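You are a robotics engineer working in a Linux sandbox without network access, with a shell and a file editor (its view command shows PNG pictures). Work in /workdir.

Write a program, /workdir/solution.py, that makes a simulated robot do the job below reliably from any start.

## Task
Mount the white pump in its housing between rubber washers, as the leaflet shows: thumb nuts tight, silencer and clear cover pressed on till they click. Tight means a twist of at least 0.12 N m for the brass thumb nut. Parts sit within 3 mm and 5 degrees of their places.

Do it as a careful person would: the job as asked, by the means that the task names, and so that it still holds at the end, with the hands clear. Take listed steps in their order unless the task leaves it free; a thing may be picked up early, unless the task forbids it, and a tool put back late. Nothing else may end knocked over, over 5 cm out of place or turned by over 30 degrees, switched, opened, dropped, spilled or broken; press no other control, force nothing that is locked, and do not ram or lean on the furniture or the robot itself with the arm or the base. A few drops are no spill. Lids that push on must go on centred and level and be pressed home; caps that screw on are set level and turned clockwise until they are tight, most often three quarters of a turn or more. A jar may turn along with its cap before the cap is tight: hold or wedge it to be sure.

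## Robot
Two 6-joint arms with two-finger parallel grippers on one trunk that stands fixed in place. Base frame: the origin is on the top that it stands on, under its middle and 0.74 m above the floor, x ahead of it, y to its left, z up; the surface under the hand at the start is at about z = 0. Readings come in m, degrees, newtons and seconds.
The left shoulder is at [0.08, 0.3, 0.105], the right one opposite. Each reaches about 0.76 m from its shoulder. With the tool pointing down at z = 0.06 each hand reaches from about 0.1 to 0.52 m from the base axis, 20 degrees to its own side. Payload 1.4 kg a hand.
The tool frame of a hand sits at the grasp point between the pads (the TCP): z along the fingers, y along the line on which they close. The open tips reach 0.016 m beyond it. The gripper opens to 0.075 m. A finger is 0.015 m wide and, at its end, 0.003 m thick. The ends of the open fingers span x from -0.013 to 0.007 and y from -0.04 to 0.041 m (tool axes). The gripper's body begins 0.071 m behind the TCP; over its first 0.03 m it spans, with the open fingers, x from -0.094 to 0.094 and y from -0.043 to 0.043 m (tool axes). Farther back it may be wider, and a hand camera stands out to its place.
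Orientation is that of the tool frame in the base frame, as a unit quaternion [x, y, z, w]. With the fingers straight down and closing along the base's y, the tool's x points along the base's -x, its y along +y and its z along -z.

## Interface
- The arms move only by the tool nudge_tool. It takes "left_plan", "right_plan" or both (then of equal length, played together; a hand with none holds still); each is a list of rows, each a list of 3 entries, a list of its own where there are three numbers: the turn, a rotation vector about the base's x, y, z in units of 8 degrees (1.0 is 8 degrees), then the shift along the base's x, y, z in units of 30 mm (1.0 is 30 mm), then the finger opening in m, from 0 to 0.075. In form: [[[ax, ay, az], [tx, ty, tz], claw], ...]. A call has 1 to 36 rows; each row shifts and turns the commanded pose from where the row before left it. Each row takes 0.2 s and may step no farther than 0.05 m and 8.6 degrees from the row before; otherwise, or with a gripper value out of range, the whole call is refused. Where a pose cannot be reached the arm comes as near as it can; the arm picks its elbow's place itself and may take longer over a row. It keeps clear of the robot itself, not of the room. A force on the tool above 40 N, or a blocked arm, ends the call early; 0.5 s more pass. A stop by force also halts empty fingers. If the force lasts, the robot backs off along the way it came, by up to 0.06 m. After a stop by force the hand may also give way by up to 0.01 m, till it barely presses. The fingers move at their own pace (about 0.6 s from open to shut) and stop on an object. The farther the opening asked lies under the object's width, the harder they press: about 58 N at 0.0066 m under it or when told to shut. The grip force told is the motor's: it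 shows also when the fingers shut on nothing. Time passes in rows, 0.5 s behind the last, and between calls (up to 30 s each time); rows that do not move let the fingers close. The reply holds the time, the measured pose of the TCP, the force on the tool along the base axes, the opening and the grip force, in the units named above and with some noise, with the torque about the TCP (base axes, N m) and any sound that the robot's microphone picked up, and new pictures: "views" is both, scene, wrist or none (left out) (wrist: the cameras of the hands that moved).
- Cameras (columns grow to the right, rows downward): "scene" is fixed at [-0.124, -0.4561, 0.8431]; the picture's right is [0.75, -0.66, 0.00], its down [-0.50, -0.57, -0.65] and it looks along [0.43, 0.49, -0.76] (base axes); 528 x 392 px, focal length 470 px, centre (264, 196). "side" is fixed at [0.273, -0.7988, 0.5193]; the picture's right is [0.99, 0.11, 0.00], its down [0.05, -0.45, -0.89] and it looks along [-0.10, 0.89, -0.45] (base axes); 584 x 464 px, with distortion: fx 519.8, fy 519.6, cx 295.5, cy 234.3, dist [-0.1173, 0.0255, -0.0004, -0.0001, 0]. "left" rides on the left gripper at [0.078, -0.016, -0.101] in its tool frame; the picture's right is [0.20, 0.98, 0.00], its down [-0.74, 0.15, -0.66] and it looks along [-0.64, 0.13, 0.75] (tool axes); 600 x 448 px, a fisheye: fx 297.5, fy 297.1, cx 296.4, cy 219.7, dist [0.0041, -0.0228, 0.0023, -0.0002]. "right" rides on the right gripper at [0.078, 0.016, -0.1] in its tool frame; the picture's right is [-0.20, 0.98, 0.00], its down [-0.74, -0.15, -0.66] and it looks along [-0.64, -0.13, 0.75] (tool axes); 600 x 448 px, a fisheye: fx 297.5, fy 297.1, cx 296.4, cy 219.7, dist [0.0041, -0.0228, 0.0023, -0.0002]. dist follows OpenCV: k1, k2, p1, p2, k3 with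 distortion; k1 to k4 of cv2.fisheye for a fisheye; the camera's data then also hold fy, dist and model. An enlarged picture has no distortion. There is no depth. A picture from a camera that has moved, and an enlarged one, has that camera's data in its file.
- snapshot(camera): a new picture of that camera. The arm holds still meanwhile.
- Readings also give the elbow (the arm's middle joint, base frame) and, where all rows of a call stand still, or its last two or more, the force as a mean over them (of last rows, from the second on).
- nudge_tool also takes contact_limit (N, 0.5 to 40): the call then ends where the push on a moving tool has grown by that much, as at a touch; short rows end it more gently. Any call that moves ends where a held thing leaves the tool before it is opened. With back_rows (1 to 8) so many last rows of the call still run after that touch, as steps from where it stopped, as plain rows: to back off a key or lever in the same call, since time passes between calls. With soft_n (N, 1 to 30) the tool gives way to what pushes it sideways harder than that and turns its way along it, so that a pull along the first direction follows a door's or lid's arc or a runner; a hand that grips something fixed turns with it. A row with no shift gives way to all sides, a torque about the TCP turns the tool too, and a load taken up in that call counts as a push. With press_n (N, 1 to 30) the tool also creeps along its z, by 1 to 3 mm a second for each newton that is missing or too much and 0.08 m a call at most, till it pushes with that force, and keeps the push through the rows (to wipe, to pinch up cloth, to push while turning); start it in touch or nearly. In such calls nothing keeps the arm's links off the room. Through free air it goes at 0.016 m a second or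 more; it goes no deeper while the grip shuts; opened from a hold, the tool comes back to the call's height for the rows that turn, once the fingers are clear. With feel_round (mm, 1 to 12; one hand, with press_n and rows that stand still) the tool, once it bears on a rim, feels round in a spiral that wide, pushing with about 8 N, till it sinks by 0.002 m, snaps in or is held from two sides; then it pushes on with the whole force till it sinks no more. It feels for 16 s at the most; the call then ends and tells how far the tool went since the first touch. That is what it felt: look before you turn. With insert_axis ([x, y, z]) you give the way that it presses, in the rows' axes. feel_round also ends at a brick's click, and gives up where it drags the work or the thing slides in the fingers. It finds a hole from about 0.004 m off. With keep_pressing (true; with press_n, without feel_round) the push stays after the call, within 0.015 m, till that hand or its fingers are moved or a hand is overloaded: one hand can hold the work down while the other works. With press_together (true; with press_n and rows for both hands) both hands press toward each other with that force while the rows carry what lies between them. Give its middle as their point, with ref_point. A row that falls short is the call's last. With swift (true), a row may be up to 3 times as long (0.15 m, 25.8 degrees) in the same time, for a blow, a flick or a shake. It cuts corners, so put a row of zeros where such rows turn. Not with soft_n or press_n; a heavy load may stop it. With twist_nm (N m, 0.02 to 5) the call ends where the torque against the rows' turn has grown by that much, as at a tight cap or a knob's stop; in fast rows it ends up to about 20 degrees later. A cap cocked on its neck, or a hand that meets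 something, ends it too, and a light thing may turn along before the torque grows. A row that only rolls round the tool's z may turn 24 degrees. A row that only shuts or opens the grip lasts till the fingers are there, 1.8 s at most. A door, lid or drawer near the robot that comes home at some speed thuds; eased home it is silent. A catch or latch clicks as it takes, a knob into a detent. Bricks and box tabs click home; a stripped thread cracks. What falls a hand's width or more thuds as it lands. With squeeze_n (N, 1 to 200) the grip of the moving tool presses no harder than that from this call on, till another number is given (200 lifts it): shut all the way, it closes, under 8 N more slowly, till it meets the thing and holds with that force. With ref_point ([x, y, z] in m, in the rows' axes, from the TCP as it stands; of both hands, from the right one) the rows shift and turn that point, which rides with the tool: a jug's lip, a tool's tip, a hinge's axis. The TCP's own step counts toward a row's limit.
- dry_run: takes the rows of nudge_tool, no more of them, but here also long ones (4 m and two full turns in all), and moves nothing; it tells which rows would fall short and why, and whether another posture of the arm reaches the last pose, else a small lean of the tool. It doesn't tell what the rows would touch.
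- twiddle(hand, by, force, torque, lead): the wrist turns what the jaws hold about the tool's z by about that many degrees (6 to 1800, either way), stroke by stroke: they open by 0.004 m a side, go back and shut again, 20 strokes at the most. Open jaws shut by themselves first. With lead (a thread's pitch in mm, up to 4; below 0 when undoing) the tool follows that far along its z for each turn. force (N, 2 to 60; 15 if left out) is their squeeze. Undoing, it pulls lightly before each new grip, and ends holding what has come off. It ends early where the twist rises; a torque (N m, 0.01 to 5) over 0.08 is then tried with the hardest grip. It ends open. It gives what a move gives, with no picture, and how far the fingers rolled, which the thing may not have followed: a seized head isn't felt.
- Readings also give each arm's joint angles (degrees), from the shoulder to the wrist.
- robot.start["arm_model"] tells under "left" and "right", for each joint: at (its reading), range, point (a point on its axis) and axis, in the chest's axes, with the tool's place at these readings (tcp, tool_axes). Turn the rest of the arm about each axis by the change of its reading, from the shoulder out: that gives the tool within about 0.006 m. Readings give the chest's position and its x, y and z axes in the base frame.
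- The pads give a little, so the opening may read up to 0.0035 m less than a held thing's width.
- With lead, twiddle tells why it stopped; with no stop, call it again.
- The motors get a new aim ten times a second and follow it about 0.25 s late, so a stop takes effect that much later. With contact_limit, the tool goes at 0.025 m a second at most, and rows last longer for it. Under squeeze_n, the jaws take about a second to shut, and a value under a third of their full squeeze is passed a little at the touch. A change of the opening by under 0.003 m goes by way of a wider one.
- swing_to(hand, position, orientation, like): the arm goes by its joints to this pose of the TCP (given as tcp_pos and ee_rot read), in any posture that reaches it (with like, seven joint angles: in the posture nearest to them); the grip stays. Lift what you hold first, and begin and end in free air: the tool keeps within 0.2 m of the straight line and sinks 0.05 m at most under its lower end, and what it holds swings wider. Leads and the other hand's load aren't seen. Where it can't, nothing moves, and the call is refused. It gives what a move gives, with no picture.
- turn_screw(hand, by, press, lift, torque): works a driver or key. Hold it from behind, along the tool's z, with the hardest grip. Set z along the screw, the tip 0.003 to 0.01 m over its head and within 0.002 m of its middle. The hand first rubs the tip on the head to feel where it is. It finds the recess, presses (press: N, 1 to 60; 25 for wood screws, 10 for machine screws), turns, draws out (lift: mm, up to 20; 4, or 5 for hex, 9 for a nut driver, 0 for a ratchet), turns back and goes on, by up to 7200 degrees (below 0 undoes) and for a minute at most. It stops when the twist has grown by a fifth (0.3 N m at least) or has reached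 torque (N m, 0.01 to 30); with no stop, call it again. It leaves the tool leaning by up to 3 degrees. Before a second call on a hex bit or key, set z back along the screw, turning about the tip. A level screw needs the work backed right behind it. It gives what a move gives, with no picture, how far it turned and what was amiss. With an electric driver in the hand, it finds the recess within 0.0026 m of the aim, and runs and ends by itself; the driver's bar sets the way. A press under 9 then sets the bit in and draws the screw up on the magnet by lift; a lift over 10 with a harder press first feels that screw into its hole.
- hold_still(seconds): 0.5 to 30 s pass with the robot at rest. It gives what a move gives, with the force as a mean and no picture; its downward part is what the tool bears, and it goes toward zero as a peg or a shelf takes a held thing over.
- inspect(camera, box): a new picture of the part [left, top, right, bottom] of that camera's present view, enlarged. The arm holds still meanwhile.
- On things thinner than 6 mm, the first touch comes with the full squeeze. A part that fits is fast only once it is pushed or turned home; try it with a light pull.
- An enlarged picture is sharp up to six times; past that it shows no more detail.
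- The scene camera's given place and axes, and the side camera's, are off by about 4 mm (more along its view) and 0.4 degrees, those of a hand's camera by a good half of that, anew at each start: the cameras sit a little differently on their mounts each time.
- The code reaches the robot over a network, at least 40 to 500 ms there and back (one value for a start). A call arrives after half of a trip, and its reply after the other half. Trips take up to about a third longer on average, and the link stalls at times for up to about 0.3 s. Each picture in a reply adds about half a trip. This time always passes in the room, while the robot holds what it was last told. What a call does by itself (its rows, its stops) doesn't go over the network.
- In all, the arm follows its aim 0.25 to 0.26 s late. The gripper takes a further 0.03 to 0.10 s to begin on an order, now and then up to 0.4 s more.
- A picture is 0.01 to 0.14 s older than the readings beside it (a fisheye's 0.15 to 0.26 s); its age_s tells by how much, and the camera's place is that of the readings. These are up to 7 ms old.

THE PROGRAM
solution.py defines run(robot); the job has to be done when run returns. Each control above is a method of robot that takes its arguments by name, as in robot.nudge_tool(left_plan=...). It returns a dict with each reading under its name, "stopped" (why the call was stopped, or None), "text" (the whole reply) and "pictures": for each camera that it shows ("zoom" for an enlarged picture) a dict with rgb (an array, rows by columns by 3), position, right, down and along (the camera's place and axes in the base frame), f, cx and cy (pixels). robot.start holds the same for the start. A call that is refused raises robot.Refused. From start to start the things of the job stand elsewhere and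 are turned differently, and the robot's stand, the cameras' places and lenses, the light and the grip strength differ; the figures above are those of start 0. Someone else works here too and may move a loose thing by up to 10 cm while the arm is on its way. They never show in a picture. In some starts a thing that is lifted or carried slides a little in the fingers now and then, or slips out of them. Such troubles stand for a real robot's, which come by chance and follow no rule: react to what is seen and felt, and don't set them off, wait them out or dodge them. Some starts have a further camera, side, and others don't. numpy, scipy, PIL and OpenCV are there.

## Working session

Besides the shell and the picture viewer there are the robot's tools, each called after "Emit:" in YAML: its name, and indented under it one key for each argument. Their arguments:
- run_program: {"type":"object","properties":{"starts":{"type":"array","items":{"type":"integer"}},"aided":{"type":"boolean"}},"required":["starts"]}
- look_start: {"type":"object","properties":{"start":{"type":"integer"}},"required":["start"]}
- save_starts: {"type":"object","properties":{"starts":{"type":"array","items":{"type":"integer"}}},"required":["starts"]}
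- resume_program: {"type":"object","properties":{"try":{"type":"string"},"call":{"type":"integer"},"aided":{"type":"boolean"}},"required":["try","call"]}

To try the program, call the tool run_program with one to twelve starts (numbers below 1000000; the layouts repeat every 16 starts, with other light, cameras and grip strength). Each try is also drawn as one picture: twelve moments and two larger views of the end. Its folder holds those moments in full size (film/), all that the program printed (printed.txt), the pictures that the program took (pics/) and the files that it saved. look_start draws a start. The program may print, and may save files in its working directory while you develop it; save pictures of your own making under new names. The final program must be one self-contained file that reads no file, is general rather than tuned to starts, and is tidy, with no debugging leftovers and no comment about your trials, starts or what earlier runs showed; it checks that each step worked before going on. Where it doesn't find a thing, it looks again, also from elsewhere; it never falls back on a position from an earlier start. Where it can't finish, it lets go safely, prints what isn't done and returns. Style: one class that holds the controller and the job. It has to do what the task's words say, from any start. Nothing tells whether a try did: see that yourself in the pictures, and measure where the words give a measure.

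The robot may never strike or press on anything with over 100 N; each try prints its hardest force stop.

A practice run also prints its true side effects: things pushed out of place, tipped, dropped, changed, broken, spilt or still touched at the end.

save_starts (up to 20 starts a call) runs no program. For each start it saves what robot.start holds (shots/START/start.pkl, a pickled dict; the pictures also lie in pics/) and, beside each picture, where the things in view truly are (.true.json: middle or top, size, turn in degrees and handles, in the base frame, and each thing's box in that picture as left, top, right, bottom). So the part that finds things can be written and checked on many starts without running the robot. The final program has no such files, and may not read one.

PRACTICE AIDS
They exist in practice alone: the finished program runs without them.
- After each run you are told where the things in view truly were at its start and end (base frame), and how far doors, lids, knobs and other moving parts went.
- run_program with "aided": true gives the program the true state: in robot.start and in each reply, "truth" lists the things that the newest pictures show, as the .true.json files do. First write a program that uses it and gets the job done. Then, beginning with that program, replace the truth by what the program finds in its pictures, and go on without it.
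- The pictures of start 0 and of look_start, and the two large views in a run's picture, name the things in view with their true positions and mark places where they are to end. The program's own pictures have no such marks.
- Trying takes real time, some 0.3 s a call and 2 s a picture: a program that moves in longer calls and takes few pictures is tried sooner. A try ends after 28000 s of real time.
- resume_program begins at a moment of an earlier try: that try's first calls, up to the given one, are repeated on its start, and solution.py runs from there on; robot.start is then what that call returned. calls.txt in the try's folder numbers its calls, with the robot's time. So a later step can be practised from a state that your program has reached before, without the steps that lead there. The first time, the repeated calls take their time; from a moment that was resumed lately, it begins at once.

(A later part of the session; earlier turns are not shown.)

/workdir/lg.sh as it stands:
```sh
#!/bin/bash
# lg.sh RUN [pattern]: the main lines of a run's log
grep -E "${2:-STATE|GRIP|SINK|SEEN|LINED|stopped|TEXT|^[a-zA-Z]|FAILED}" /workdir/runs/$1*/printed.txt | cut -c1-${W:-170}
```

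View /workdir/runs/019_start0/film.png

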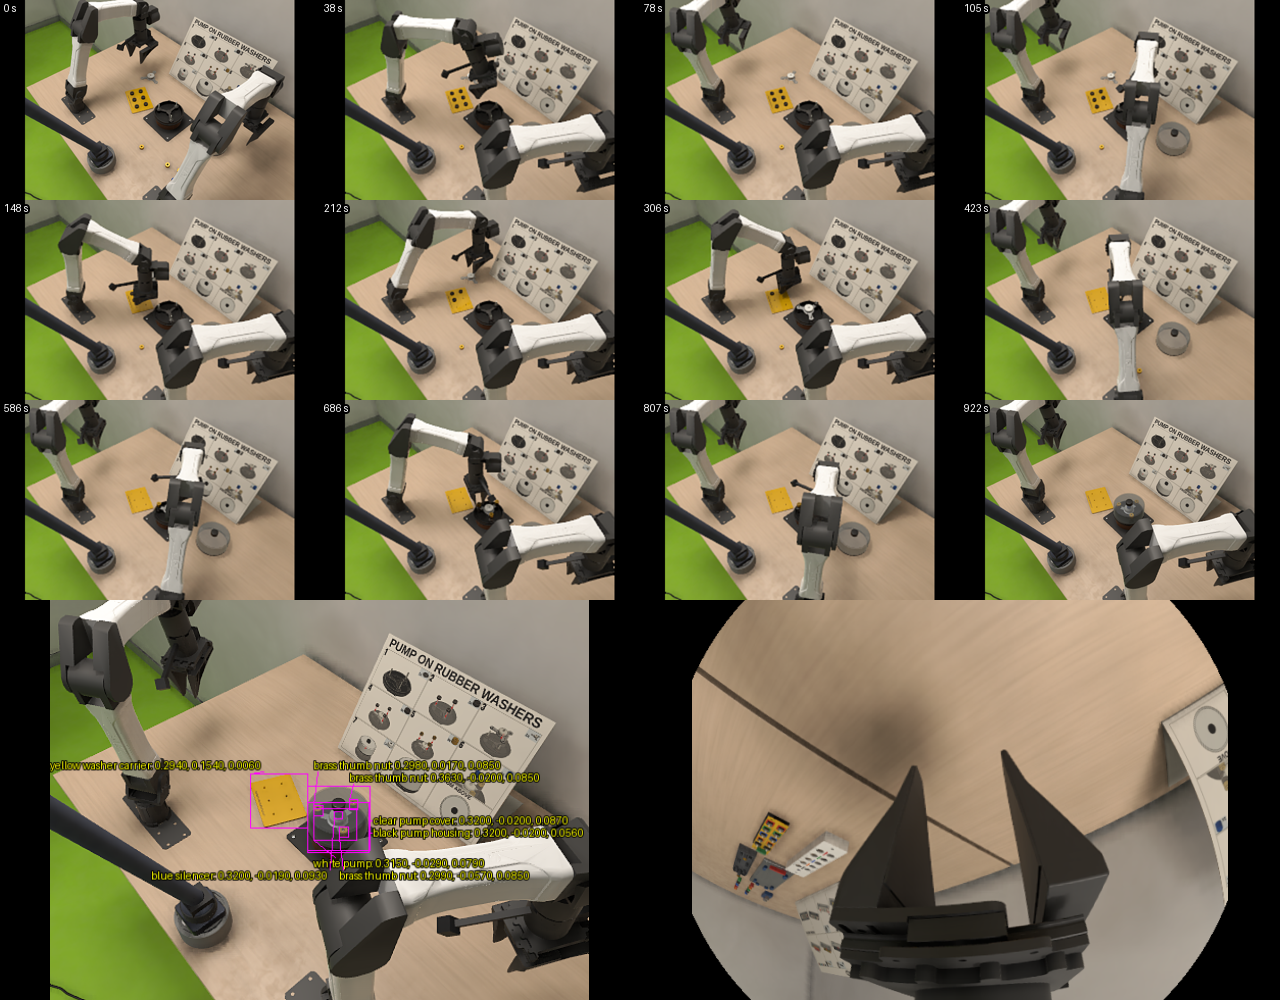

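```bash
cd /workdir && rm resume.txt; ./lg.sh 019 "STATE|GRIP|SINK|SEEN|LINED|stopped|TEXT|^[a-zA-Z]|FAILED|stroke"
```

```text
#206 STATE == 11 mount a nut t=361 real=411
#206 GRIP nut [154.2 -55.1   2.3] right yaw 69 tilt 2 dry runs 0
#220 LINED x4 [-0.5 -0.1  0.5]mm [ 0.3  0.1 -0. ]deg
#221 SINK to 78.9: z 83.1 [1.1 0.3 3.9]mm [ 0.2 -0.1  0. ]deg strain [-1.  -0.2 -4.2] F [3.4, 2.4, 4.5] w 0.0166 
#225 SEEN nut 4.4 []
#225 STATE == 12 mount a nut t=399 real=473
  #20 TEXT right hand would fall short: row 12 (row 12: the arm would meet the robot's body; short by 0.009 m and 0.0 degrees; no clear posture reaches the last 
  #22 TEXT right hand would fall short: row 8 (row 8: the arm would meet the robot's body; short by 0.022 m and 0.0 degrees; no clear posture reaches the last po
#229 GRIP nut [ 176.  -178.9    2. ] right yaw 31 tilt 2 dry runs 4
#246 LINED x7 [-0.6 -0.6 -0.3]mm [-0.1  0.2  0. ]deg
#247 SINK to 78.9: z 84.1 [1.  1.1 4.9]mm [ 0.6 -0.4  0. ]deg strain [-0.9 -0.9 -5.2] F [1.2, 1.5, 2.6] w 0.0166 
#251 SEEN nut 5.2 []
#251 STATE == 13 mount a nut t=437 real=539
  #46 TEXT right hand would fall short: row 12 (row 12: the arm would meet the robot's body; short by 0.035 m and 0.0 degrees; no clear posture reaches the last 
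#253 GRIP nut [ 192.  -224.2    2.7] right yaw 15 tilt 0 dry runs 2
#272 LINED x9 [-0.5  0.1  0.8]mm [-0.1 -0.1  0. ]deg
#273 SINK to 78.9: z 87.7 [-1.  -0.6  8.5]mm [ 0.2 -0.1  0.2]deg strain [ 1.   0.6 -8.8] F [3.2, 3.8, 6.7] w 0.0169 
#274 SINK to 81.9: z 87.4 [-0.9 -0.7  8.2]mm [ 0.6 -0.5  0.1]deg strain [  2.1   1.5 -14.3] F [2.8, 2.6, 7.3] w 0.0169 
#280 LINED x4 [-0.4 -0.3 -0.1]mm [-0.1  0.3  0. ]deg
#281 SINK to 78.9: z 83.6 [0.7 0.6 4.4]mm [0.1 0.  0. ]deg strain [-0.8 -0.5 -4.7] F [3.4, 2.4, 4.6] w 0.0169 
#285 SEEN nut 5.2 []
#285 STATE == 14 tighten a nut t=487 real=631
#295 stroke False tip [-0.3 -0.3  3.6] lean 0.8 yaw -73
#296 SEEN nut 5.2 []
#299 stroke False tip [-0.1 -0.   4.7] lean 0.9 yaw -73
#302 stroke False tip [-0.1  0.2  4.7] lean 0.9 yaw -72
#304 stroke False tip [ 0.2 -0.3  5. ] lean 0.7 yaw -72
#307 stroke False tip [-0.4 -0.4  4.7] lean 0.8 yaw -72
#308 SEEN nut 3.2 []
#311 stroke False tip [0.3 0.2 6.2] lean 1.0 yaw -72
#313 stroke False tip [ 0.7 -0.7  4. ] lean 0.8 yaw -72
#316 stroke False tip [-0.7 -0.5  4.9] lean 0.9 yaw -72
#320 stroke False tip [-0.7  0.7  4.4] lean 1.3 yaw -72
#321 SEEN nut 1.3 []
  #118 nudge_tool stopped: stopped in row 11 (right hand): the torque grew by the amount asked; the commanded pose is now the measured one
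#325 stroke True tip [-0.2  0.5  7. ] lean 0.5 yaw -37
  #122 nudge_tool stopped: stopped in row 3 (right hand): the torque grew by the amount asked; the commanded pose is now the measured one
#329 stroke True tip [ 0.7 -0.3  5.1] lean 0.2 yaw 148
#330 SEEN nut 0.1 []
#331 STATE == 15 tighten a nut t=598 real=855
#341 stroke False tip [-0.1  0.4  2. ] lean 0.6 yaw -164
#342 SEEN nut 4.4 []
#344 stroke False tip [ 0.1 -0.3  4.2] lean 0.6 yaw -163
#347 stroke False tip [-0.3 -0.4  5.7] lean 0.7 yaw -164
#349 stroke False tip [-0.8 -0.5  4.8] lean 0.5 yaw -164
#352 stroke False tip [-0.2 -0.4  6.4] lean 0.7 yaw -164
#353 SEEN nut 2.2 []
#355 stroke False tip [-0.5 -0.3  3.8] lean 0.4 yaw -163
#358 stroke False tip [ 0.7 -0.9  5.4] lean 1.0 yaw -163
#361 stroke False tip [-0.5  0.3  3.5] lean 0.4 yaw -163
#363 stroke False tip [-0.9 -0.9  5. ] lean 0.4 yaw -164
#364 SEEN nut 0.1 []
  #161 nudge_tool stopped: stopped in row 11 (left hand): the torque grew by the amount asked; the commanded pose is now the measured one
#368 stroke True tip [-1.3 -1.3  4.7] lean 0.5 yaw -142
  #165 nudge_tool stopped: stopped in row 4 (left hand): the torque grew by the amount asked; the commanded pose is now the measured one
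#372 stroke True tip [-1.7 -0.5  5.5] lean 0.5 yaw 30
#373 SEEN nut 0.6 []
#374 STATE == 16 tighten a nut t=713 real=1061
#387 stroke False tip [-1.   1.5  2.8] lean 0.4 yaw -70
#388 SEEN nut 4.3 []
#390 stroke False tip [-0.2 -0.5  4.7] lean 0.5 yaw -70
#392 stroke False tip [ 0.  -0.2  4.7] lean 0.5 yaw -70
#394 stroke False tip [0.3 0.2 4.5] lean 0.7 yaw -70
#396 stroke False tip [-0.2 -0.4  4.4] lean 0.6 yaw -70
#397 SEEN nut 2.6 []
#400 stroke False tip [-0.4 -0.3  4.4] lean 1.1 yaw -70
#402 stroke False tip [ 0.2 -0.   4.9] lean 0.6 yaw -70
#404 stroke False tip [ 0.2 -0.6  5.1] lean 0.6 yaw -70
#406 stroke False tip [ 0.6 -0.3  5. ] lean 0.4 yaw -70
#407 SEEN nut 0.5 []
  #205 nudge_tool stopped: stopped in row 12 (right hand): the torque grew by the amount asked; the commanded pose is now the measured one
#412 stroke True tip [-2.   0.5  5.1] lean 1.4 yaw -53
  #208 nudge_tool stopped: stopped in row 3 (right hand): the torque grew by the amount asked; the commanded pose is now the measured one
#415 stroke True tip [0.  0.5 4.4] lean 0.3 yaw 156
#416 SEEN nut 0.4 []
#417 STATE == 17 mount a silencer t=828 real=1278
  #212 TEXT right hand would fall short: row 10, 11 (row 10: the arm would meet the robot's body; short by 0.028 m and 0.0 degrees; no clear posture reaches the l
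  #213 TEXT right hand would fall short: row 12 (row 12: the arm would meet the robot's body; short by 0.028 m and 0.0 degrees; no clear posture reaches the last 
  #214 TEXT right hand would fall short: row 9, 10 (row 9: the arm would meet the robot's body; short by 0.034 m and 0.0 degrees; no clear posture reaches the las
#421 GRIP silencer [ 150.4 -236.3    2.1] right yaw 5 tilt 0 dry runs 4
mount a silencer: the silencer is not where it was
#428 GRIP silencer [ 140.8 -147.7    1.6] right yaw 62 tilt 0 dry runs 1
#450 LINED x11 [-0.1 -0.2  2. ]mm [ 0.2 -0.   0. ]deg
  #245 TEXT heard: snap
#451 SINK to 81.8: z 84.6 [ 0.9  1.  -0.4]mm [ 0.3 -0.1  0.1]deg strain [-0.9 -0.9 -2.8] F [4.1, 3.7, 5.2] w 0.0149 CLICK
#455 SEEN silencer 0.8 []
#455 STATE == 18 mount a cover t=886 real=1371
#455 GRIP cover [ 379.8 -225.3    2.3] right yaw 13 tilt 10 dry runs 0
#467 LINED x3 [-0.9 -0.5 -2.2]mm [-0.4  0.3  0. ]deg
#468 SINK to 48.4: z 52.0 [0.2 0.4 0.5]mm [ 0.1 -0.2 -0.1]deg strain [ 0.  -0.3 -3.6] F [3.7, 4.5, 3.8] w 0.0268 
  #263 TEXT heard: snap
#469 SINK to 47.5: z 51.2 [ 0.4  0.7 -0.3]mm [ 0.5 -0.5 -0. ]deg strain [ 0.2 -0.5 -7.3] F [2.7, 2.6, 4.3] w 0.0268 CLICK
#473 SEEN cover 0.3 []
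The pump is mounted.
#473 STATE == 19 take the hands clear t=916 real=1424
calls 269 pics 60 real 1016 cpu 26
```

```bash
cd /workdir && awk '/^#253 GRIP/,/^#285 STATE/' runs/019_start0/printed.txt | grep -v " s$" | cut -c1-150; echo; awk '/^#428 GRIP/,/^#451 SINK/' runs/019_start0/printed.txt | grep -v " s$" | cut -c1-150; cp -r src src_ctx5a
```

```text
#253 GRIP nut [ 192.  -224.2    2.7] right yaw 15 tilt 0 dry runs 2
#256 settle x1 [-1.7 -0.4 -0.7]mm [0.1 0.1 0.1]deg
#259 settle x2 [ 0.4 -0.4 -0.9]mm [-0.1 -0.  -0.1]deg
#262   nut 0.61/0.73 warm 1.63 L27 at [ 191.  -224.8   27.8] moved [ 0.8  0.1 -0.9]mm [ 0.2 -0.5 -0. ]deg 
#262 HELD w 0.0169 [-0.7 -0.1 18.5]mm [ 0.4  1.3 14.5]deg
#264 housing right 0.76/0.77 [ 0.3  0.1 -0.3]mm [ 0.1  0.  -0.1]deg 
#264   nut 0.71/0.67 warm 1.59 L27 at [305.2 -63.3 109.5] moved [0.1 0.  0. ]mm [-0.  0.  0.]deg 
#267 settle x3 [ 1.2  1.  -0.7]mm [ 0.2 -0.1  0.2]deg
#268 housing right 0.78/0.71 [0.5 0.  0.1]mm [0.  0.  0.1]deg 
#268   nut 0.64/0.67 warm 1.53 L28 at [305.7 -62.1  91.7] moved [-0.1 -0.  -0. ]mm [ 0. -0.  0.]deg 
#271 settle x3 [0.1 0.6 0.7]mm [ 0.  -0.1 -0. ]deg
#272 housing right 0.78/0.71 [-0.2  0.1 -0. ]mm [-0.   0.   0.1]deg 
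#272   nut 0.69/0.67 warm 1.51 L28 at [304.2 -62.4  93.2] moved [ 0.  0. -0.]mm [ 0. -0.  0.]deg 
#272 LINED x9 [-0.5  0.1  0.8]mm [-0.1 -0.1  0. ]deg
#273 SINK to 78.9: z 87.7 [-1.  -0.6  8.5]mm [ 0.2 -0.1  0.2]deg strain [ 1.   0.6 -8.8] F [3.2, 3.8, 6.7] w 0.0169 
#274 SINK to 81.9: z 87.4 [-0.9 -0.7  8.2]mm [ 0.6 -0.5  0.1]deg strain [  2.1   1.5 -14.3] F [2.8, 2.6, 7.3] w 0.0169 
#277 housing right 0.77/0.71 [-0.1 -0.3  0.2]mm [0. 0. 0.]deg 
#277   nut 0.64/0.66 warm 1.57 L26 at [303.  -64.   95.7] moved [ 0.  0. -0.]mm [-0.  0. -0.]deg 
#279 settle x2 [ 0.3  0.3 -0.1]mm [-0.   0.2  0.1]deg
#280 housing right 0.78/0.71 [ 0. -0.  0.]mm [-0.  0. -0.]deg 
#280   nut 0.66/0.67 warm 1.54 L31 at [304.3 -62.8  92.3] moved [ 0. -0. -0.]mm [-0.  0.  0.]deg 
#280 LINED x4 [-0.4 -0.3 -0.1]mm [-0.1  0.3  0. ]deg
#281 SINK to 78.9: z 83.6 [0.7 0.6 4.4]mm [0.1 0.  0. ]deg strain [-0.8 -0.5 -4.7] F [3.4, 2.4, 4.6] w 0.0169 
#285 housing right 0.75/0.79 [ 0.4  0.3 -0. ]mm [-0.1  0.  -0. ]deg 
#285   nut 0.70/1.00 warm 1.49 L47 at [304.7 -62.4  84.4] moved [0.1 0.1 3.2]mm [ 0.4  1.2 -0. ]deg 
#285 SEEN nut 5.2 []
#285 STATE == 14 tighten a nut t=487 real=631

#428 GRIP silencer [ 140.8 -147.7    1.6] right yaw 62 tilt 0 dry runs 1
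#432 settle x2 [ 0.5 -0.5 -1.2]mm [-0.1  0.   0.1]deg
#435 settle x2 [0.3 0.4 0. ]mm [0.1 0.1 0.3]deg
#438   silencer 0.73/0.64 warm -0.92 L16 at [ 140.4 -145.3   29.9] moved [ 0.6  1.3 -0.1]mm [ 0.3 -0.   0. ]deg 
#438 HELD w 0.015 [-1.1  0.  20.2]mm [-0.3 -0.3 62.1]deg
#440 housing right 0.79/0.80 [ 1.2 -0.  -0.2]mm [-0.1  0.2  0. ]deg 
#440   silencer 0.71/0.57 warm -0.90 L16 at [326.7 -24.7 108. ] moved [-0.   0.1 -0. ]mm [ 0. -0. -0.]deg 
#441 settle x1 [-0.3 -0.3  0.5]mm [-0.3  0.4 -0. ]deg
#442 housing right 0.78/0.83 [-0.5  0.4 -0. ]mm [-0.   0.   0.1]deg 
#442   silencer 0.64/0.57 warm -0.93 L17 at [325.  -26.6  95.6] moved [0.  0.1 0. ]mm [-0.  0.  0.]deg 
#445 settle x3 [ 0.9 -0.2 -2.1]mm [-0.2 -0.  -0. ]deg
#446 housing right 0.79/0.82 [ 0.2 -0.1 -0.2]mm [-0.  0.  0.]deg 
#446   silencer 0.67/0.57 warm -0.97 L18 at [326.6 -27.1  93. ] moved [-0.  0. -0.]mm [0. 0. 0.]deg 
#449 settle x3 [ 0.4 -0.   1.8]mm [ 0.1 -0.1 -0. ]deg
#450 housing right 0.78/0.82 [0.1 0.  0.1]mm [ 0.1 -0.  -0. ]deg 
#450   silencer 0.67/0.57 warm -0.96 L16 at [326.3 -26.3  97.3] moved [-0.  0.  0.]mm [-0.  0. -0.]deg 
#450 LINED x11 [-0.1 -0.2  2. ]mm [ 0.2 -0.   0. ]deg
  #245 TEXT heard: snap
#451 SINK to 81.8: z 84.6 [ 0.9  1.  -0.4]mm [ 0.3 -0.1  0.1]deg strain [-0.9 -0.9 -2.8] F [4.1, 3.7, 5.2] w 0.0149 CLICK
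```

Emit:
run_program:
  starts: [29,30]

```text
start 29: the program ran to its end; ended at 777 s after 447 calls; force stops 0; side effects: none; picture: runs/020_start29/film.png
truly, at the start (base frame, m): thick rubber washer middle [0.148, 0.006, 0.01], turned 66.0 degrees; thick rubber washer middle [0.129, -0.057, 0.01], turned -103.0 degrees; thick rubber washer middle [0.128, -0.103, 0.01], turned 2.0 degrees; thick rubber washer middle [0.199, -0.025, 0.01], turned -104.0 degrees; thick rubber washer middle [0.189, -0.066, 0.01], turned -104.0 degrees; thick rubber washer middle [0.179, -0.106, 0.01], turned -104.0 degrees; white pump middle [0.395, -0.018, 0.012], turned -48.0 degrees; brass thumb nut middle [0.203, -0.329, 0.006], turned -113.0 degrees; brass thumb nut middle [0.195, -0.447, 0.006], turned -128.0 degrees; brass thumb nut middle [0.201, -0.515, 0.006], turned 75.0 degrees; blue silencer middle [0.114, -0.421, 0.008], turned 51.0 degrees; clear pump cover middle [0.372, -0.5, 0.036], turned 84.0 degrees; black pump housing middle [0.32, -0.22, 0.056], turned -90.0 degrees; leaflet middle [0.618, -0.279, 0.133], turned -89.0 degrees; yellow washer carrier middle [0.169, -0.061, 0.006], turned -104.0 degrees
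truly, at the end (base frame, m): thick rubber washer middle [0.3, -0.257, 0.075], turned 1.0 degrees; thick rubber washer middle [0.298, -0.184, 0.075], turned -149.0 degrees; thick rubber washer middle [0.363, -0.219, 0.075], turned -51.0 degrees; thick rubber washer middle [0.299, -0.258, 0.063], turned -152.0 degrees; thick rubber washer middle [0.298, -0.184, 0.063], turned -134.0 degrees; thick rubber washer middle [0.363, -0.219, 0.063], turned -143.0 degrees; white pump middle [0.331, -0.22, 0.079], turned -89.0 degrees; brass thumb nut middle [0.363, -0.219, 0.085], turned -104.0 degrees; brass thumb nut middle [0.298, -0.183, 0.085], turned -91.0 degrees; brass thumb nut middle [0.299, -0.258, 0.085], turned 83.0 degrees; blue silencer middle [0.32, -0.22, 0.093], turned 68.0 degrees; clear pump cover middle [0.32, -0.22, 0.087], turned 132.0 degrees; black pump housing middle [0.32, -0.22, 0.056], turned -89.0 degrees; leaflet middle [0.618, -0.279, 0.133], turned -89.0 degrees; yellow washer carrier middle [0.17, -0.061, 0.006], turned -103.0 degrees
   silencer 0.68/0.59 x3 warm -0.97 L38 at [ 336.8 -213.4   94.1] moved [ 0.6 -0.  -1. ]mm [-0.6  0.9  0.1]deg s
#422 LINED x3 [ 0.   0.7 -0.2]mm [ 0.2 -0.1  0.2]deg
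  #423 TEXT heard: snap
#423 SINK to 81.8: z 85.1 [ 0.6 -0.3  0.1]mm [-0.1 -0.1  0. ]deg strain [-0.6  0.2 -3.3] F [7.0, 2.3, 5.3] w 0.015 CLICK
#427 housing right 0.78/0.81 [ 0.2  0.4 -0.1]mm [ 0.  -0.   0.1]deg 
#427   silencer 0.78/1.00 warm -1.02 L77 at [ 336.4 -214.2   85.7] moved [ 0.2 -0.1 -1.3]mm [-0.1 -0.1  0. ]deg 
#427 SEEN silencer 0.7 []
#427 STATE == 18 mount a cover t=744 real=1357
#427 GRIP cover [ 395.3 -492.2    1. ] right yaw -30 tilt 7 dry runs 0
#429   cover 0.82/1.00 x3 warm 0.06 L46 at [ 397.4 -495.1    3.4] moved [ 2.1 -2.9  2.4]mm [-0.9 -0.2 -0. ]deg s
#430 settle x1 [0.4 0.4 2.8]mm [-0.1 -0.3 -0.3]deg
#431   cover 0.82/0.96 warm 0.07 L42 at [ 397.2 -495.3    3.6] moved [-0.1 -0.2  0.1]mm [-0.3 -0.1  0. ]deg s
#432 settle x1 [ 0.1 -0.2  2.1]mm [-0.1 -0.2 -0.1]deg
#435   cover 0.81/0.76 warm 0.06 L33 at [ 396.4 -495.4   29. ] moved [-0.5  0.2 -0.4]mm [ 0.4  0.5 -0.1]deg 
#435   cover 0.82/0.76 warm 0.09 L34 at [ 396.4 -495.4   28.8] moved [-0.5  0.2 -0.7]mm [ 0.5  0.6 -0.1]deg s
#435 HELD w 0.0268 [ 8.5 -0.8 76.4]mm [ -1.1   6.8 -29.8]deg
#437 housing right 0.64/0.81 [-0.  -0.7 -0. ]mm [-0.1  0.  -0.1]deg 
#437   cover 0.74/0.80 warm 0.11 L28 at [ 338.2 -214.9  117.4] moved [ 0.   0.1 -0. ]mm [ 0.1 -0.  -0. ]deg 
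#437   cover 0.75/0.80 x3 warm 0.11 L28 at [ 338.2 -214.9  117.3] moved [ 0.   0.1 -0.2]mm [ 0.1  0.1 -0.1]deg s
#439 settle x2 [-1.3 -0.3 -0.6]mm [-0.1  0.2  0.1]deg
#440 housing right 0.57/0.75 [ 0.  -0.  -0.2]mm [ 0.  0. -0.]deg 
#440   cover 0.67/0.80 warm 0.10 L30 at [ 334.8 -213.9   61.1] moved [-0.1  0.  -0. ]mm [ 0.   0.1 -0. ]deg 
#440   cover 0.61/0.81 x3 warm 0.10 L32 at [ 335.4 -212.9   61. ] moved [ 0.5  1.1 -0.1]mm [ 1.  -0.3 -0.7]deg s
#440 LINED x4 [-1.3  0.2 -0.8]mm [0.1 0.2 0. ]deg
#441 SINK to 48.4: z 52.2 [0.1 0.2 0.7]mm [ 0.   0.2 -0. ]deg strain [-0.3 -0.1 -3.8] F [3.3, 1.0, 4.0] w 0.0268 
  #442 TEXT heard: snap
#442 SINK to 47.5: z 51.0 [ 0.4 -0.3 -0.5]mm [-0.1  0.  -0. ]deg strain [-0.7  0.1 -7.3] F [5.5, 1.6, 8.7] w 0.0268 CLICK
#446 housing right 0.51/0.81 [-0.   0.3 -0.3]mm [-0.1  0.   0. ]deg 
#446   cover 0.65/1.00 warm 0.07 L43 at [ 336.4 -213.7   52.2] moved [ 0.2  0.3 -1.3]mm [ 0.2 -0.4  0. ]deg 
#446 SEEN cover 0.7 []
The pump is mounted.
#446 STATE == 19 take the hands clear t=774 real=1398
calls 448 pics 139 real 1400 cpu 54

start 30: the program ran to its end; ended at 920 s after 548 calls; force stops 0; side effects: none; picture: runs/020_start30/film.png
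truly, at the start (base frame, m): thick rubber washer middle [0.181, 0.198, 0.01], turned -99.0 degrees; thick rubber washer middle [0.214, 0.146, 0.01], turned -62.0 degrees; thick rubber washer middle [0.234, 0.109, 0.01], turned -62.0 degrees; thick rubber washer middle [0.231, 0.203, 0.01], turned -62.0 degrees; thick rubber washer middle [0.251, 0.166, 0.01], turned -62.0 degrees; thick rubber washer middle [0.271, 0.129, 0.01], turned -62.0 degrees; white pump middle [0.538, 0.185, 0.012], turned -70.0 degrees; brass thumb nut middle [0.193, -0.104, 0.006], turned 175.0 degrees; brass thumb nut middle [0.165, -0.153, 0.006], turned -115.0 degrees; brass thumb nut middle [0.244, -0.193, 0.006], turned -64.0 degrees; blue silencer middle [0.146, -0.262, 0.008], turned 10.0 degrees; clear pump cover middle [0.382, -0.257, 0.036], turned -82.0 degrees; yellow washer carrier middle [0.233, 0.156, 0.006], turned -62.0 degrees; leaflet middle [0.6, -0.099, 0.133], turned -90.0 degrees; black pump housing middle [0.32, -0.02, 0.056], turned -90.0 degrees
truly, at the end (base frame, m): thick rubber washer middle [0.3, -0.057, 0.075], turned 155.0 degrees; thick rubber washer middle [0.299, -0.057, 0.063], turned -149.0 degrees; thick rubber washer middle [0.363, -0.02, 0.063], turned -55.0 degrees; thick rubber washer middle [0.298, 0.017, 0.075], turned -84.0 degrees; thick rubber washer middle [0.363, -0.02, 0.075], turned -162.0 degrees; thick rubber washer middle [0.298, 0.017, 0.063], turned -72.0 degrees; white pump middle [0.33, -0.02, 0.079], turned -89.0 degrees; brass thumb nut middle [0.363, -0.019, 0.085], turned 116.0 degrees; brass thumb nut middle [0.299, -0.058, 0.085], turned -159.0 degrees; brass thumb nut middle [0.298, 0.017, 0.085], turned -80.0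 degrees; blue silencer middle [0.32, -0.021, 0.093], turned -12.0 degrees; clear pump cover middle [0.32, -0.02, 0.087], turned -43.0 degrees; yellow washer carrier middle [0.232, 0.156, 0.006], turned -62.0 degrees; black pump housing middle [0.32, -0.02, 0.056], turned -89.0 degrees
ousing right 0.81/0.84 [ 0.4 -0.2 -0.2]mm [-0.1 -0.  -0.1]deg 
#526   silencer 0.82/1.00 warm -0.94 L116 at [320.6 -19.7  85.4] moved [-0.5 -0.4 -1.6]mm [ 0.1 -0.1  0. ]deg 
#526 SEEN silencer 0.4 []
#526 STATE == 18 mount a cover t=882 real=1500
#526 GRIP cover [ 382.7 -259.1    2. ] right yaw 7 tilt 10 dry runs 0
#528   cover 0.83/1.00 x3 warm 0.18 L45 at [ 384.4 -257.7    0.2] moved [ 1.8  1.4 -1.9]mm [-0.1 -0.3  0. ]deg s
#530 settle x2 [ 0.5 -0.5  0.3]mm [ 0.1 -0.2 -0. ]deg
#531   cover 0.81/0.92 warm 0.17 L36 at [ 384.4 -258.1   -0.2] moved [ 0.  -0.4 -0.4]mm [ 0.1  0.2 -0. ]deg s
#532 settle x1 [0.4 0.2 0.8]mm [ 0.1  0.  -0. ]deg
#535   cover 0.82/0.71 warm 0.19 L32 at [ 383.2 -257.4   23.8] moved [ 0.2  0.  -0.2]mm [ 0.   0.3 -0.1]deg 
#535   cover 0.82/0.71 warm 0.19 L32 at [ 383.2 -257.4   23.8] moved [ 0.2  0.  -0.3]mm [ 0.   0.4 -0.1]deg s
#535 HELD w 0.0266 [11.3 -0.4 75.4]mm [ 1.  10.2  7.2]deg
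#537 housing right 0.69/0.84 [-1.3  1.  -0.7]mm [-0.2  0.1  0.2]deg 
#537   cover 0.66/0.78 warm 0.15 L33 at [319.2 -18.  117.1] moved [-0.   0.1 -0. ]mm [ 0.1  0.  -0. ]deg 
#537   cover 0.68/0.78 x3 warm 0.19 L32 at [319.6 -16.8 117.4] moved [0.4 1.2 0.3]mm [ 1.3 -0.5 -0.5]deg s
#538 settle x1 [-1.1 -0.8 -1.3]mm [-0.5  0.2  0.2]deg
#539 housing right 0.66/0.77 [ 0.6 -0.4 -0.2]mm [-0.2  0.1 -0. ]deg 
#539   cover 0.56/0.78 warm 0.13 L32 at [320.2 -21.6  60.4] moved [0.  0.2 0. ]mm [ 0.2 -0.1 -0. ]deg 
#539   cover 0.65/0.79 x2 warm 0.10 L32 at [320.4 -19.6  60.3] moved [ 0.2  2.2 -0.1]mm [ 1.9 -0.1 -1.3]deg s
#540 settle x1 [ 0.2 -0.  -1.1]mm [-0.  -0.   0.1]deg
#541 housing right 0.69/0.77 [-0.2 -0.2  0. ]mm [ 0.  -0.1 -0. ]deg 
#541   cover 0.63/0.79 warm 0.17 L35 at [321.5 -19.9  60.6] moved [-0.2 -0.   0. ]mm [ 0.   0.1 -0.1]deg 
#541   cover 0.64/0.78 warm 0.20 L36 at [321.4 -19.9  60.8] moved [-0.2 -0.   0.2]mm [ 0.1  0.1 -0.2]deg s
#541 LINED x5 [ 0.4 -0.7 -1.3]mm [-0.  -0.1 -0.1]deg
#542 SINK to 48.4: z 53.0 [0.3 0.8 1.5]mm [ 0.3 -0.2  0. ]deg strain [-0.1 -0.3 -4.6] F [4.0, 3.3, 1.3] w 0.0266 
  #543 TEXT heard: snap
#543 SINK to 47.5: z 51.5 [ 0.6  0.2 -0. ]mm [ 0.4 -0.4 -0.2]deg strain [-0.2  0.1 -8.6] F [-0.8, -0.8, 1.4] w 0.0266 CLICK
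#547 housing right 0.57/0.82 [-1.  -0.9 -0.2]mm [ 0.5 -0.3  0. ]deg 
#547   cover 0.63/1.00 warm 0.16 L45 at [321.2 -18.5  52. ] moved [-0.   0.4 -1.5]mm [ 1.  -0.5  0. ]deg 
#547 SEEN cover 0.5 []
The pump is mounted.
#547 STATE == 19 take the hands clear t=914 real=1553
calls 549 pics 134 real 1557 cpu 59
```

View /workdir/runs/020_start29/film.png

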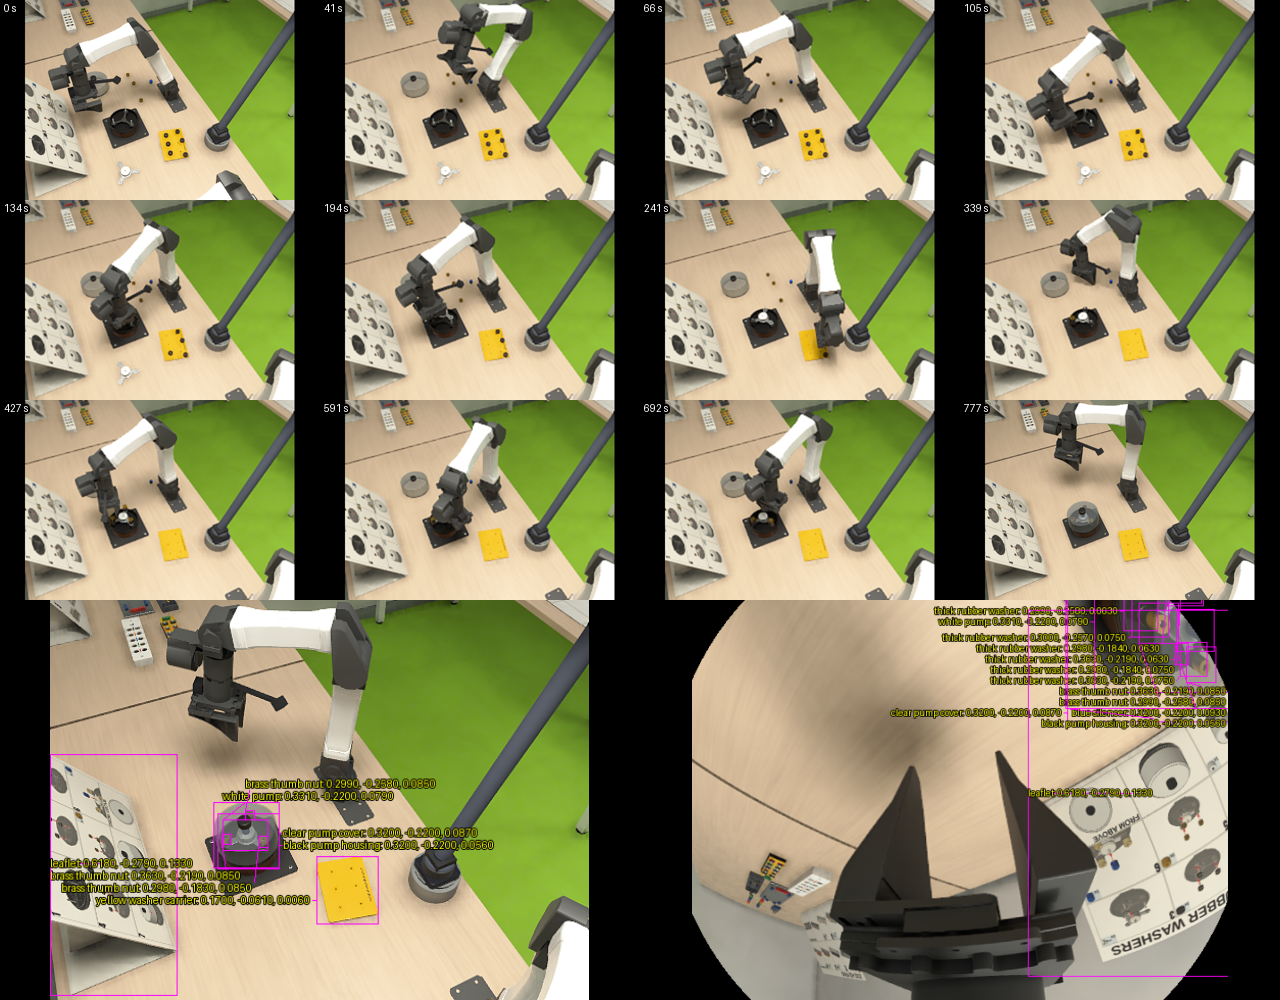

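```bash
cd /workdir; ./lg.sh 020_start29 "GRIP|SINK|SEEN|stopped|TEXT h|^[a-zA-Z]|FAILED|FOUND|stroke True" | cut -c1-150
```

```text
   FOUND nut[ 220 -327    0] sil[ 134 -420    2] was[ 139 -102    6] nut[ 217 -443    1] nut[ 225 -506    4] cov[ 395 -492    1] pum[397 -17   1] was[
#53 GRIP washer [ 193.3 -103.2    4.6] right yaw 56 tilt 0 dry runs 0
#70 SINK to 78.9: z 81.3 [-0.9 -1.  22.5]mm [-0.3  0.1  0.1]deg strain [ 0.9  0.9 -2.4] F [-0.7, -0.3, 0.0] w 0.017 
#71 SINK to 56.8: z 60.2 [0.6 0.6 1.4]mm [ 0.1 -0.4  0.1]deg strain [ 0.4  0.4 -5.9] F [8.6, 1.1, 3.3] w 0.017 
#75 SEEN washer 0.0 [56, 188]
#75 GRIP washer [203.6 -65.5   7.5] right yaw 59 tilt 0 dry runs 0
#96 SINK to 78.9: z 79.7 [-0.5 -0.2 20.9]mm [-0.1 -0.1 -0.1]deg strain [ 0.5  0.2 -0.8] F [0.4, 0.7, 1.5] w 0.0172 
#97 SINK to 56.8: z 58.5 [-0.2 -0.5 -0.3]mm [0.  0.3 0.1]deg strain [ 0.7  0.7 -2.5] F [0.0, 1.1, 2.1] w 0.0172 
#101 SEEN washer 0.0 [43, 133]
#101 GRIP washer [212.6 -25.3   7.7] right yaw 61 tilt 0 dry runs 0
#115 SINK to 78.9: z 80.9 [ 0.4 -0.4 22.1]mm [-0.  -0.2 -0. ]deg strain [-0.4  0.3 -2. ] F [1.1, -0.4, 0.9] w 0.0172 
#116 SINK to 56.8: z 58.9 [ 0.  -0.6  0.1]mm [-0.  -0.3 -0. ]deg strain [-0.3  0.9 -4.1] F [1.3, 0.3, 2.4] w 0.0171 
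#120 SEEN washer 0.0 [54, 226]
#120 GRIP pump [397.5 -17.    0.7] right yaw 55 tilt 0 dry runs 0
#135 SINK to 78.9: z 80.2 [-0.2 -0.7 12.4]mm [-0.  -0.2 -0. ]deg strain [ 0.3  0.7 -1.3] F [1.4, -0.7, 0.0] w 0.0345 
#136 SINK to 65.8: z 68.2 [ 0.7 -0.3  0.4]mm [ 0.  -0.5 -0. ]deg strain [-0.2  1.  -3.8] F [2.0, -0.2, 1.4] w 0.0345 
#140 SEEN pump 1.2 []
#141 GRIP washer [ 139.4 -102.2    6.4] right yaw 68 tilt 0 dry runs 1
#154 SINK to 78.9: z 77.5 [-0.3 -0.4  7.3]mm [-0.2  0.5  0.1]deg strain [0.2 0.3 1.3] F [1.1, 0.5, 0.7] w 0.0172 
#155 SINK to 68.2: z 70.6 [0.5 0.1 0.4]mm [-0.   0.1  0.1]deg strain [-0.4  0.2 -1.1] F [2.5, 0.6, 2.4] w 0.0172 
#159 SEEN washer 0.0 [50, 144]
#159 GRIP washer [139.7 -55.9   7.3] right yaw 72 tilt 0 dry runs 0
#175 SINK to 78.9: z 79.6 [-0.9 -0.8  9.4]mm [0.  0.  0.2]deg strain [ 0.8  0.8 -0.7] F [0.8, 1.2, 1.0] w 0.018 
#176 SINK to 68.2: z 70.5 [-0.3 -0.2  0.3]mm [ 0.2 -0.1  0.1]deg strain [ 1.1  1.1 -3. ] F [-0.9, -0.2, 1.0] w 0.018 
#180 SEEN washer 0.0 [39, 113]
#180 GRIP washer [159.   10.6   3.1] right yaw 72 tilt 0 dry runs 0
#194 SINK to 78.9: z 77.9 [ 0.  -0.4  7.7]mm [ 0.  -0.2  0.2]deg strain [0.  0.4 1. ] F [1.5, -0.5, 1.0] w 0.0181 
#195 SINK to 68.2: z 71.0 [0.4 0.1 0.8]mm [ 0.1 -0.2  0.2]deg strain [-0.4  0.4 -1.7] F [1.5, -0.4, 3.6] w 0.0181 
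#199 SEEN washer 0.0 [58, 178]
#201 GRIP nut [ 219.9 -326.7    0.4] right yaw -24 tilt 0 dry runs 2
#218 SINK to 78.9: z 83.6 [ 0.8 -0.4  4.4]mm [ 0.3 -0.1 -0.1]deg strain [-0.8  0.5 -4.7] F [2.7, 0.4, 3.5] w 0.017 
#222 SEEN nut 4.8 []
#223 GRIP nut [ 216.6 -443.3    1.2] right yaw -42 tilt 0 dry runs 1
#236 SINK to 78.9: z 83.4 [0.2 0.7 4.2]mm [-0.  -0.3 -0.1]deg strain [-0.1 -0.8 -4.5] F [2.6, 1.2, 4.9] w 0.017 
#240 SEEN nut 5.8 []
#240 GRIP nut [ 225.1 -506.2    4.3] right yaw -51 tilt 0 dry runs 0
#261 SINK to 78.9: z 83.8 [ 0.4 -0.1  4.6]mm [-0.1 -0.1 -0.1]deg strain [-0.3  0.1 -4.9] F [2.0, 0.7, 3.7] w 0.016 
#265 SEEN nut 6.1 []
#277 SEEN nut 5.1 []
#288 SEEN nut 3.4 []
#300 SEEN nut 1.4 []
  #303 nudge_tool stopped: stopped in row 11 (right hand): the torque grew by the amount asked; the commanded pose is now the measured one
#304 stroke True tip [0.8 1.1 4.5] lean 0.2 yaw -81
  #306 nudge_tool stopped: stopped in row 4 (right hand): the torque grew by the amount asked; the commanded pose is now the measured one
#307 stroke True tip [ 0.5 -1.5  4.4] lean 0.2 yaw 90
#308 SEEN nut 0.1 []
#321 SEEN nut 4.6 []
#332 SEEN nut 3.1 []
#344 SEEN nut 1.3 []
  #349 nudge_tool stopped: stopped in row 4 (right hand): the torque grew by the amount asked; the commanded pose is now the measured one
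#350 stroke True tip [1.  0.7 5.2] lean 0.2 yaw 106
  #352 nudge_tool stopped: stopped in row 4 (right hand): the torque grew by the amount asked; the commanded pose is now the measured one
#353 stroke True tip [0.5 0.4 4.8] lean 0.6 yaw 98
#354 SEEN nut -0.1 []
#367 SEEN nut 4.5 []
#377 SEEN nut 2.6 []
#387 SEEN nut 0.9 []
  #392 nudge_tool stopped: stopped in row 3 (right hand): the torque grew by the amount asked; the commanded pose is now the measured one
#393 stroke True tip [ 0.8 -0.6  6.3] lean 0.8 yaw 108
  #395 nudge_tool stopped: stopped in row 4 (right hand): the torque grew by the amount asked; the commanded pose is now the measured one
#396 stroke True tip [0.7 0.3 4.8] lean 0.5 yaw 94
#397 SEEN nut 0.3 []
#400 GRIP silencer [ 133.8 -419.6    1.7] right yaw -73 tilt 0 dry runs 2
mount a silencer: the fingers do not get about the silencer
#410 GRIP silencer [ 134.9 -424.1    2.1] right yaw 1 tilt 0 dry runs 2
  #423 TEXT heard: snap
#423 SINK to 81.8: z 85.1 [ 0.6 -0.3  0.1]mm [-0.1 -0.1  0. ]deg strain [-0.6  0.2 -3.3] F [7.0, 2.3, 5.3] w 0.015 CLICK
#427 SEEN silencer 0.7 []
#427 GRIP cover [ 395.3 -492.2    1. ] right yaw -30 tilt 7 dry runs 0
#441 SINK to 48.4: z 52.2 [0.1 0.2 0.7]mm [ 0.   0.2 -0. ]deg strain [-0.3 -0.1 -3.8] F [3.3, 1.0, 4.0] w 0.0268 
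  #442 TEXT heard: snap
#442 SINK to 47.5: z 51.0 [ 0.4 -0.3 -0.5]mm [-0.1  0.  -0. ]deg strain [-0.7  0.1 -7.3] F [5.5, 1.6, 8.7] w 0.0268 CLICK
#446 SEEN cover 0.7 []
The pump is mounted.
calls 448 pics 139 real 1400 cpu 54
```

```bash
cd /workdir && ./lg.sh 020_start30 "GRIP|SINK|SEEN|stopped|TEXT h|^[a-zA-Z]|FAILED|FOUND|stroke True" | cut -c1-150
```

```text
   FOUND nut[ 165 -156    0] nut[ 193 -105    3] sil[ 146 -264    2] pum[529 181   1] nut[ 244 -193    4] was[181 198   3] was[251 164   5] was[232 20
#47 GRIP washer [233.5 107.6   5.1] right yaw 67 tilt 2 dry runs 0
#65 SINK to 78.9: z 76.5 [-1.4  0.7 17.7]mm [-0.1  0.2  0.3]deg strain [ 1.3 -0.7  2.4] F [3.0, 3.7, 1.3] w 0.018 
#66 SINK to 56.8: z 58.6 [-0.8  0.9 -0.2]mm [ 0.1 -0.1  0.1]deg strain [ 2.2 -1.6  0.6] F [2.4, 2.8, 2.2] w 0.018 
#70 SEEN washer 0.0 [32, 80]
#70 GRIP washer [270.5 126.9   5.5] left yaw -39 tilt 0 dry runs 0
#86 SINK to 78.9: z 86.9 [-0.1  0.8 28.1]mm [-0.3 -0.4 -0.1]deg strain [ 0.2 -0.9 -8. ] F [0.9, -2.6, 3.0] w 0.0173 
#87 SINK to 81.9: z 77.5 [ 0.1  0.3 18.7]mm [-0. -0.  0.]deg strain [ 0.2 -1.2 -3.6] F [-0.3, -1.2, 0.8] w 0.0173 
#88 SINK to 56.8: z 58.7 [-0.1  0.3 -0.1]mm [-0.   0.1  0. ]deg strain [ 0.3 -1.5 -5.5] F [-1.8, 2.5, 1.1] w 0.0173 
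#92 SEEN washer 0.0 [55, 219]
#93 GRIP washer [214.  144.9   4.8] left yaw -45 tilt 0 dry runs 1
#116 SINK to 78.9: z 77.9 [-0.9  0.6 19.1]mm [ 0.3 -0.1 -0. ]deg strain [ 0.9 -0.5  1. ] F [1.3, -2.8, 1.0] w 0.0173 
#117 SINK to 56.8: z 58.9 [-0.6 -0.1  0.1]mm [-0.   0.1  0. ]deg strain [ 1.5 -0.4 -1.1] F [4.9, -11.4, 2.0] w 0.0173 
#121 SEEN washer 0.0 [59, 141]
#121 GRIP pump [529.2 180.7   0.8] left yaw 76 tilt 2 dry runs 0
#143 SINK to 78.9: z 79.2 [-0.8  0.2 11.4]mm [ 0.1  0.1 -0. ]deg strain [ 0.7 -0.1 -0.3] F [0.8, -0.2, 0.7] w 0.0346 
#144 SINK to 65.8: z 68.4 [-0.4 -0.7  0.6]mm [-0.   0.1 -0.1]deg strain [ 1.1  0.6 -3. ] F [1.4, -0.2, 2.0] w 0.0346 
#148 SEEN pump 1.0 []
#148 GRIP washer [251.  164.1   5.3] left yaw -36 tilt 0 dry runs 0
#164 SINK to 78.9: z 77.1 [ 0.2 -0.6  6.9]mm [ 0.2  0.2 -0.1]deg strain [-0.3  0.7  1.8] F [2.1, -1.9, 0.6] w 0.0169 
#165 SINK to 68.2: z 70.6 [ 0.2 -0.4  0.4]mm [-0.6 -0.6 -0.1]deg strain [-0.3  0.9 -0.6] F [2.7, -2.9, 3.2] w 0.0169 
#169 SEEN washer 0.0 [57, 137]
#170 GRIP washer [231.6 202.    4.2] left yaw -30 tilt 0 dry runs 1
#183 SINK to 78.9: z 78.9 [ 0.7 -0.7  8.7]mm [-0.3 -0.1 -0. ]deg strain [-0.6  0.6 -0. ] F [1.0, -1.7, 1.7] w 0.0176 
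#184 SINK to 68.2: z 70.8 [ 0.6 -0.4  0.6]mm [-0.5 -0.5  0.1]deg strain [-1.   0.9 -2.6] F [-0.7, 0.5, 3.0] w 0.0176 
#188 SEEN washer 0.0 [52, 227]
#193 GRIP washer [181.2 197.9   3.2] left yaw -25 tilt 0 dry runs 5
#211 SINK to 78.9: z 79.3 [-0.8  0.3  9.1]mm [-0.4  0.1  0.2]deg strain [ 0.8 -0.4 -0.4] F [-3.5, 7.0, -2.8] w 0.0173 
#212 SINK to 68.2: z 71.1 [-1.4 -0.2  0.9]mm [-0.1 -0.1  0.1]deg strain [ 2.2 -0.3 -3.3] F [0.7, -0.6, 0.4] w 0.0173 
#216 SEEN washer 0.0 [59, 139]
#216 GRIP nut [ 192.8 -104.7    2.9] right yaw 56 tilt 4 dry runs 0
#238 SINK to 78.9: z 83.9 [-0.9  0.8  4.7]mm [ 0.3 -0.3 -0. ]deg strain [ 1.  -0.7 -5. ] F [2.4, 2.0, 3.6] w 0.0162 
#242 SEEN nut 4.4 []
#243 GRIP nut [ 243.5 -193.4    3.6] right yaw 30 tilt 0 dry runs 1
#258 SINK to 78.9: z 84.8 [0.3 0.1 5.6]mm [ 0.3 -0.3 -0.1]deg strain [-0.2  0.  -5.9] F [3.4, 5.0, 2.2] w 0.0169 
#262 SEEN nut 5.1 []
#263 GRIP nut [ 164.9 -155.5    0.2] right yaw 54 tilt 0 dry runs 1
#278 SINK to 78.9: z 83.9 [-0.1  1.2  4.7]mm [ 0.3 -0.2  0.2]deg strain [ 0.2 -1.1 -5. ] F [2.5, 0.9, 1.8] w 0.0166 
#282 SEEN nut 4.7 []
#298 SEEN nut 4.9 []
#315 SEEN nut 2.9 []
#327 SEEN nut 1.3 []
  #330 nudge_tool stopped: stopped in row 10 (right hand): the torque grew by the amount asked; the commanded pose is now the measured one
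#331 stroke True tip [-1.6  0.8  4.3] lean 0.5 yaw -35
  #333 nudge_tool stopped: stopped in row 4 (right hand): the torque grew by the amount asked; the commanded pose is now the measured one
#334 stroke True tip [0.2 0.2 3.3] lean 0.1 yaw 142
#335 SEEN nut 0.5 []
#349 SEEN nut 4.4 []
#360 SEEN nut 2.3 []
#371 SEEN nut 0.7 []
  #375 nudge_tool stopped: stopped in row 4 (left hand): the torque grew by the amount asked; the commanded pose is now the measured one
#376 stroke True tip [-1.9 -0.2  5. ] lean 0.4 yaw 29
  #379 nudge_tool stopped: stopped in row 3 (left hand): the torque grew by the amount asked; the commanded pose is now the measured one
#380 stroke True tip [-2.3 -1.4  4.1] lean 0.9 yaw 56
#381 SEEN nut -0.5 []
#396 SEEN nut 4.2 []
#407 SEEN nut 2.2 []
#419 SEEN nut 0.4 []
  #424 nudge_tool stopped: stopped in row 4 (right hand): the torque grew by the amount asked; the commanded pose is now the measured one
#425 stroke True tip [ 2.5 -1.2  4.6] lean 0.6 yaw 138
  #428 nudge_tool stopped: stopped in row 4 (right hand): the torque grew by the amount asked; the commanded pose is now the measured one
#429 stroke True tip [-0.7  0.9  4.2] lean 0.1 yaw 125
#430 SEEN nut 0.3 []
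#505 GRIP silencer [ 145.6 -263.7    1.8] right yaw -7 tilt -8 dry runs 74
#521 SINK to 81.8: z 86.1 [-0.6  0.   1.1]mm [ 0.1 -0.  -0. ]deg strain [ 0.6  0.  -4.3] F [1.6, 1.3, 1.2] w 0.0148 
  #522 TEXT heard: snap
#522 SINK to 81.0: z 85.0 [-0.4 -0.1 -0. ]mm [ 0.5 -0.4 -0.2]deg strain [ 1.2  0.4 -8.2] F [2.7, 2.4, 4.3] w 0.0148 CLICK
#526 SEEN silencer 0.4 []
#526 GRIP cover [ 382.7 -259.1    2. ] right yaw 7 tilt 10 dry runs 0
#542 SINK to 48.4: z 53.0 [0.3 0.8 1.5]mm [ 0.3 -0.2  0. ]deg strain [-0.1 -0.3 -4.6] F [4.0, 3.3, 1.3] w 0.0266 
  #543 TEXT heard: snap
#543 SINK to 47.5: z 51.5 [ 0.6  0.2 -0. ]mm [ 0.4 -0.4 -0.2]deg strain [-0.2  0.1 -8.6] F [-0.8, -0.8, 1.4] w 0.0266 CLICK
#547 SEEN cover 0.5 []
The pump is mounted.
calls 549 pics 134 real 1557 cpu 59
```

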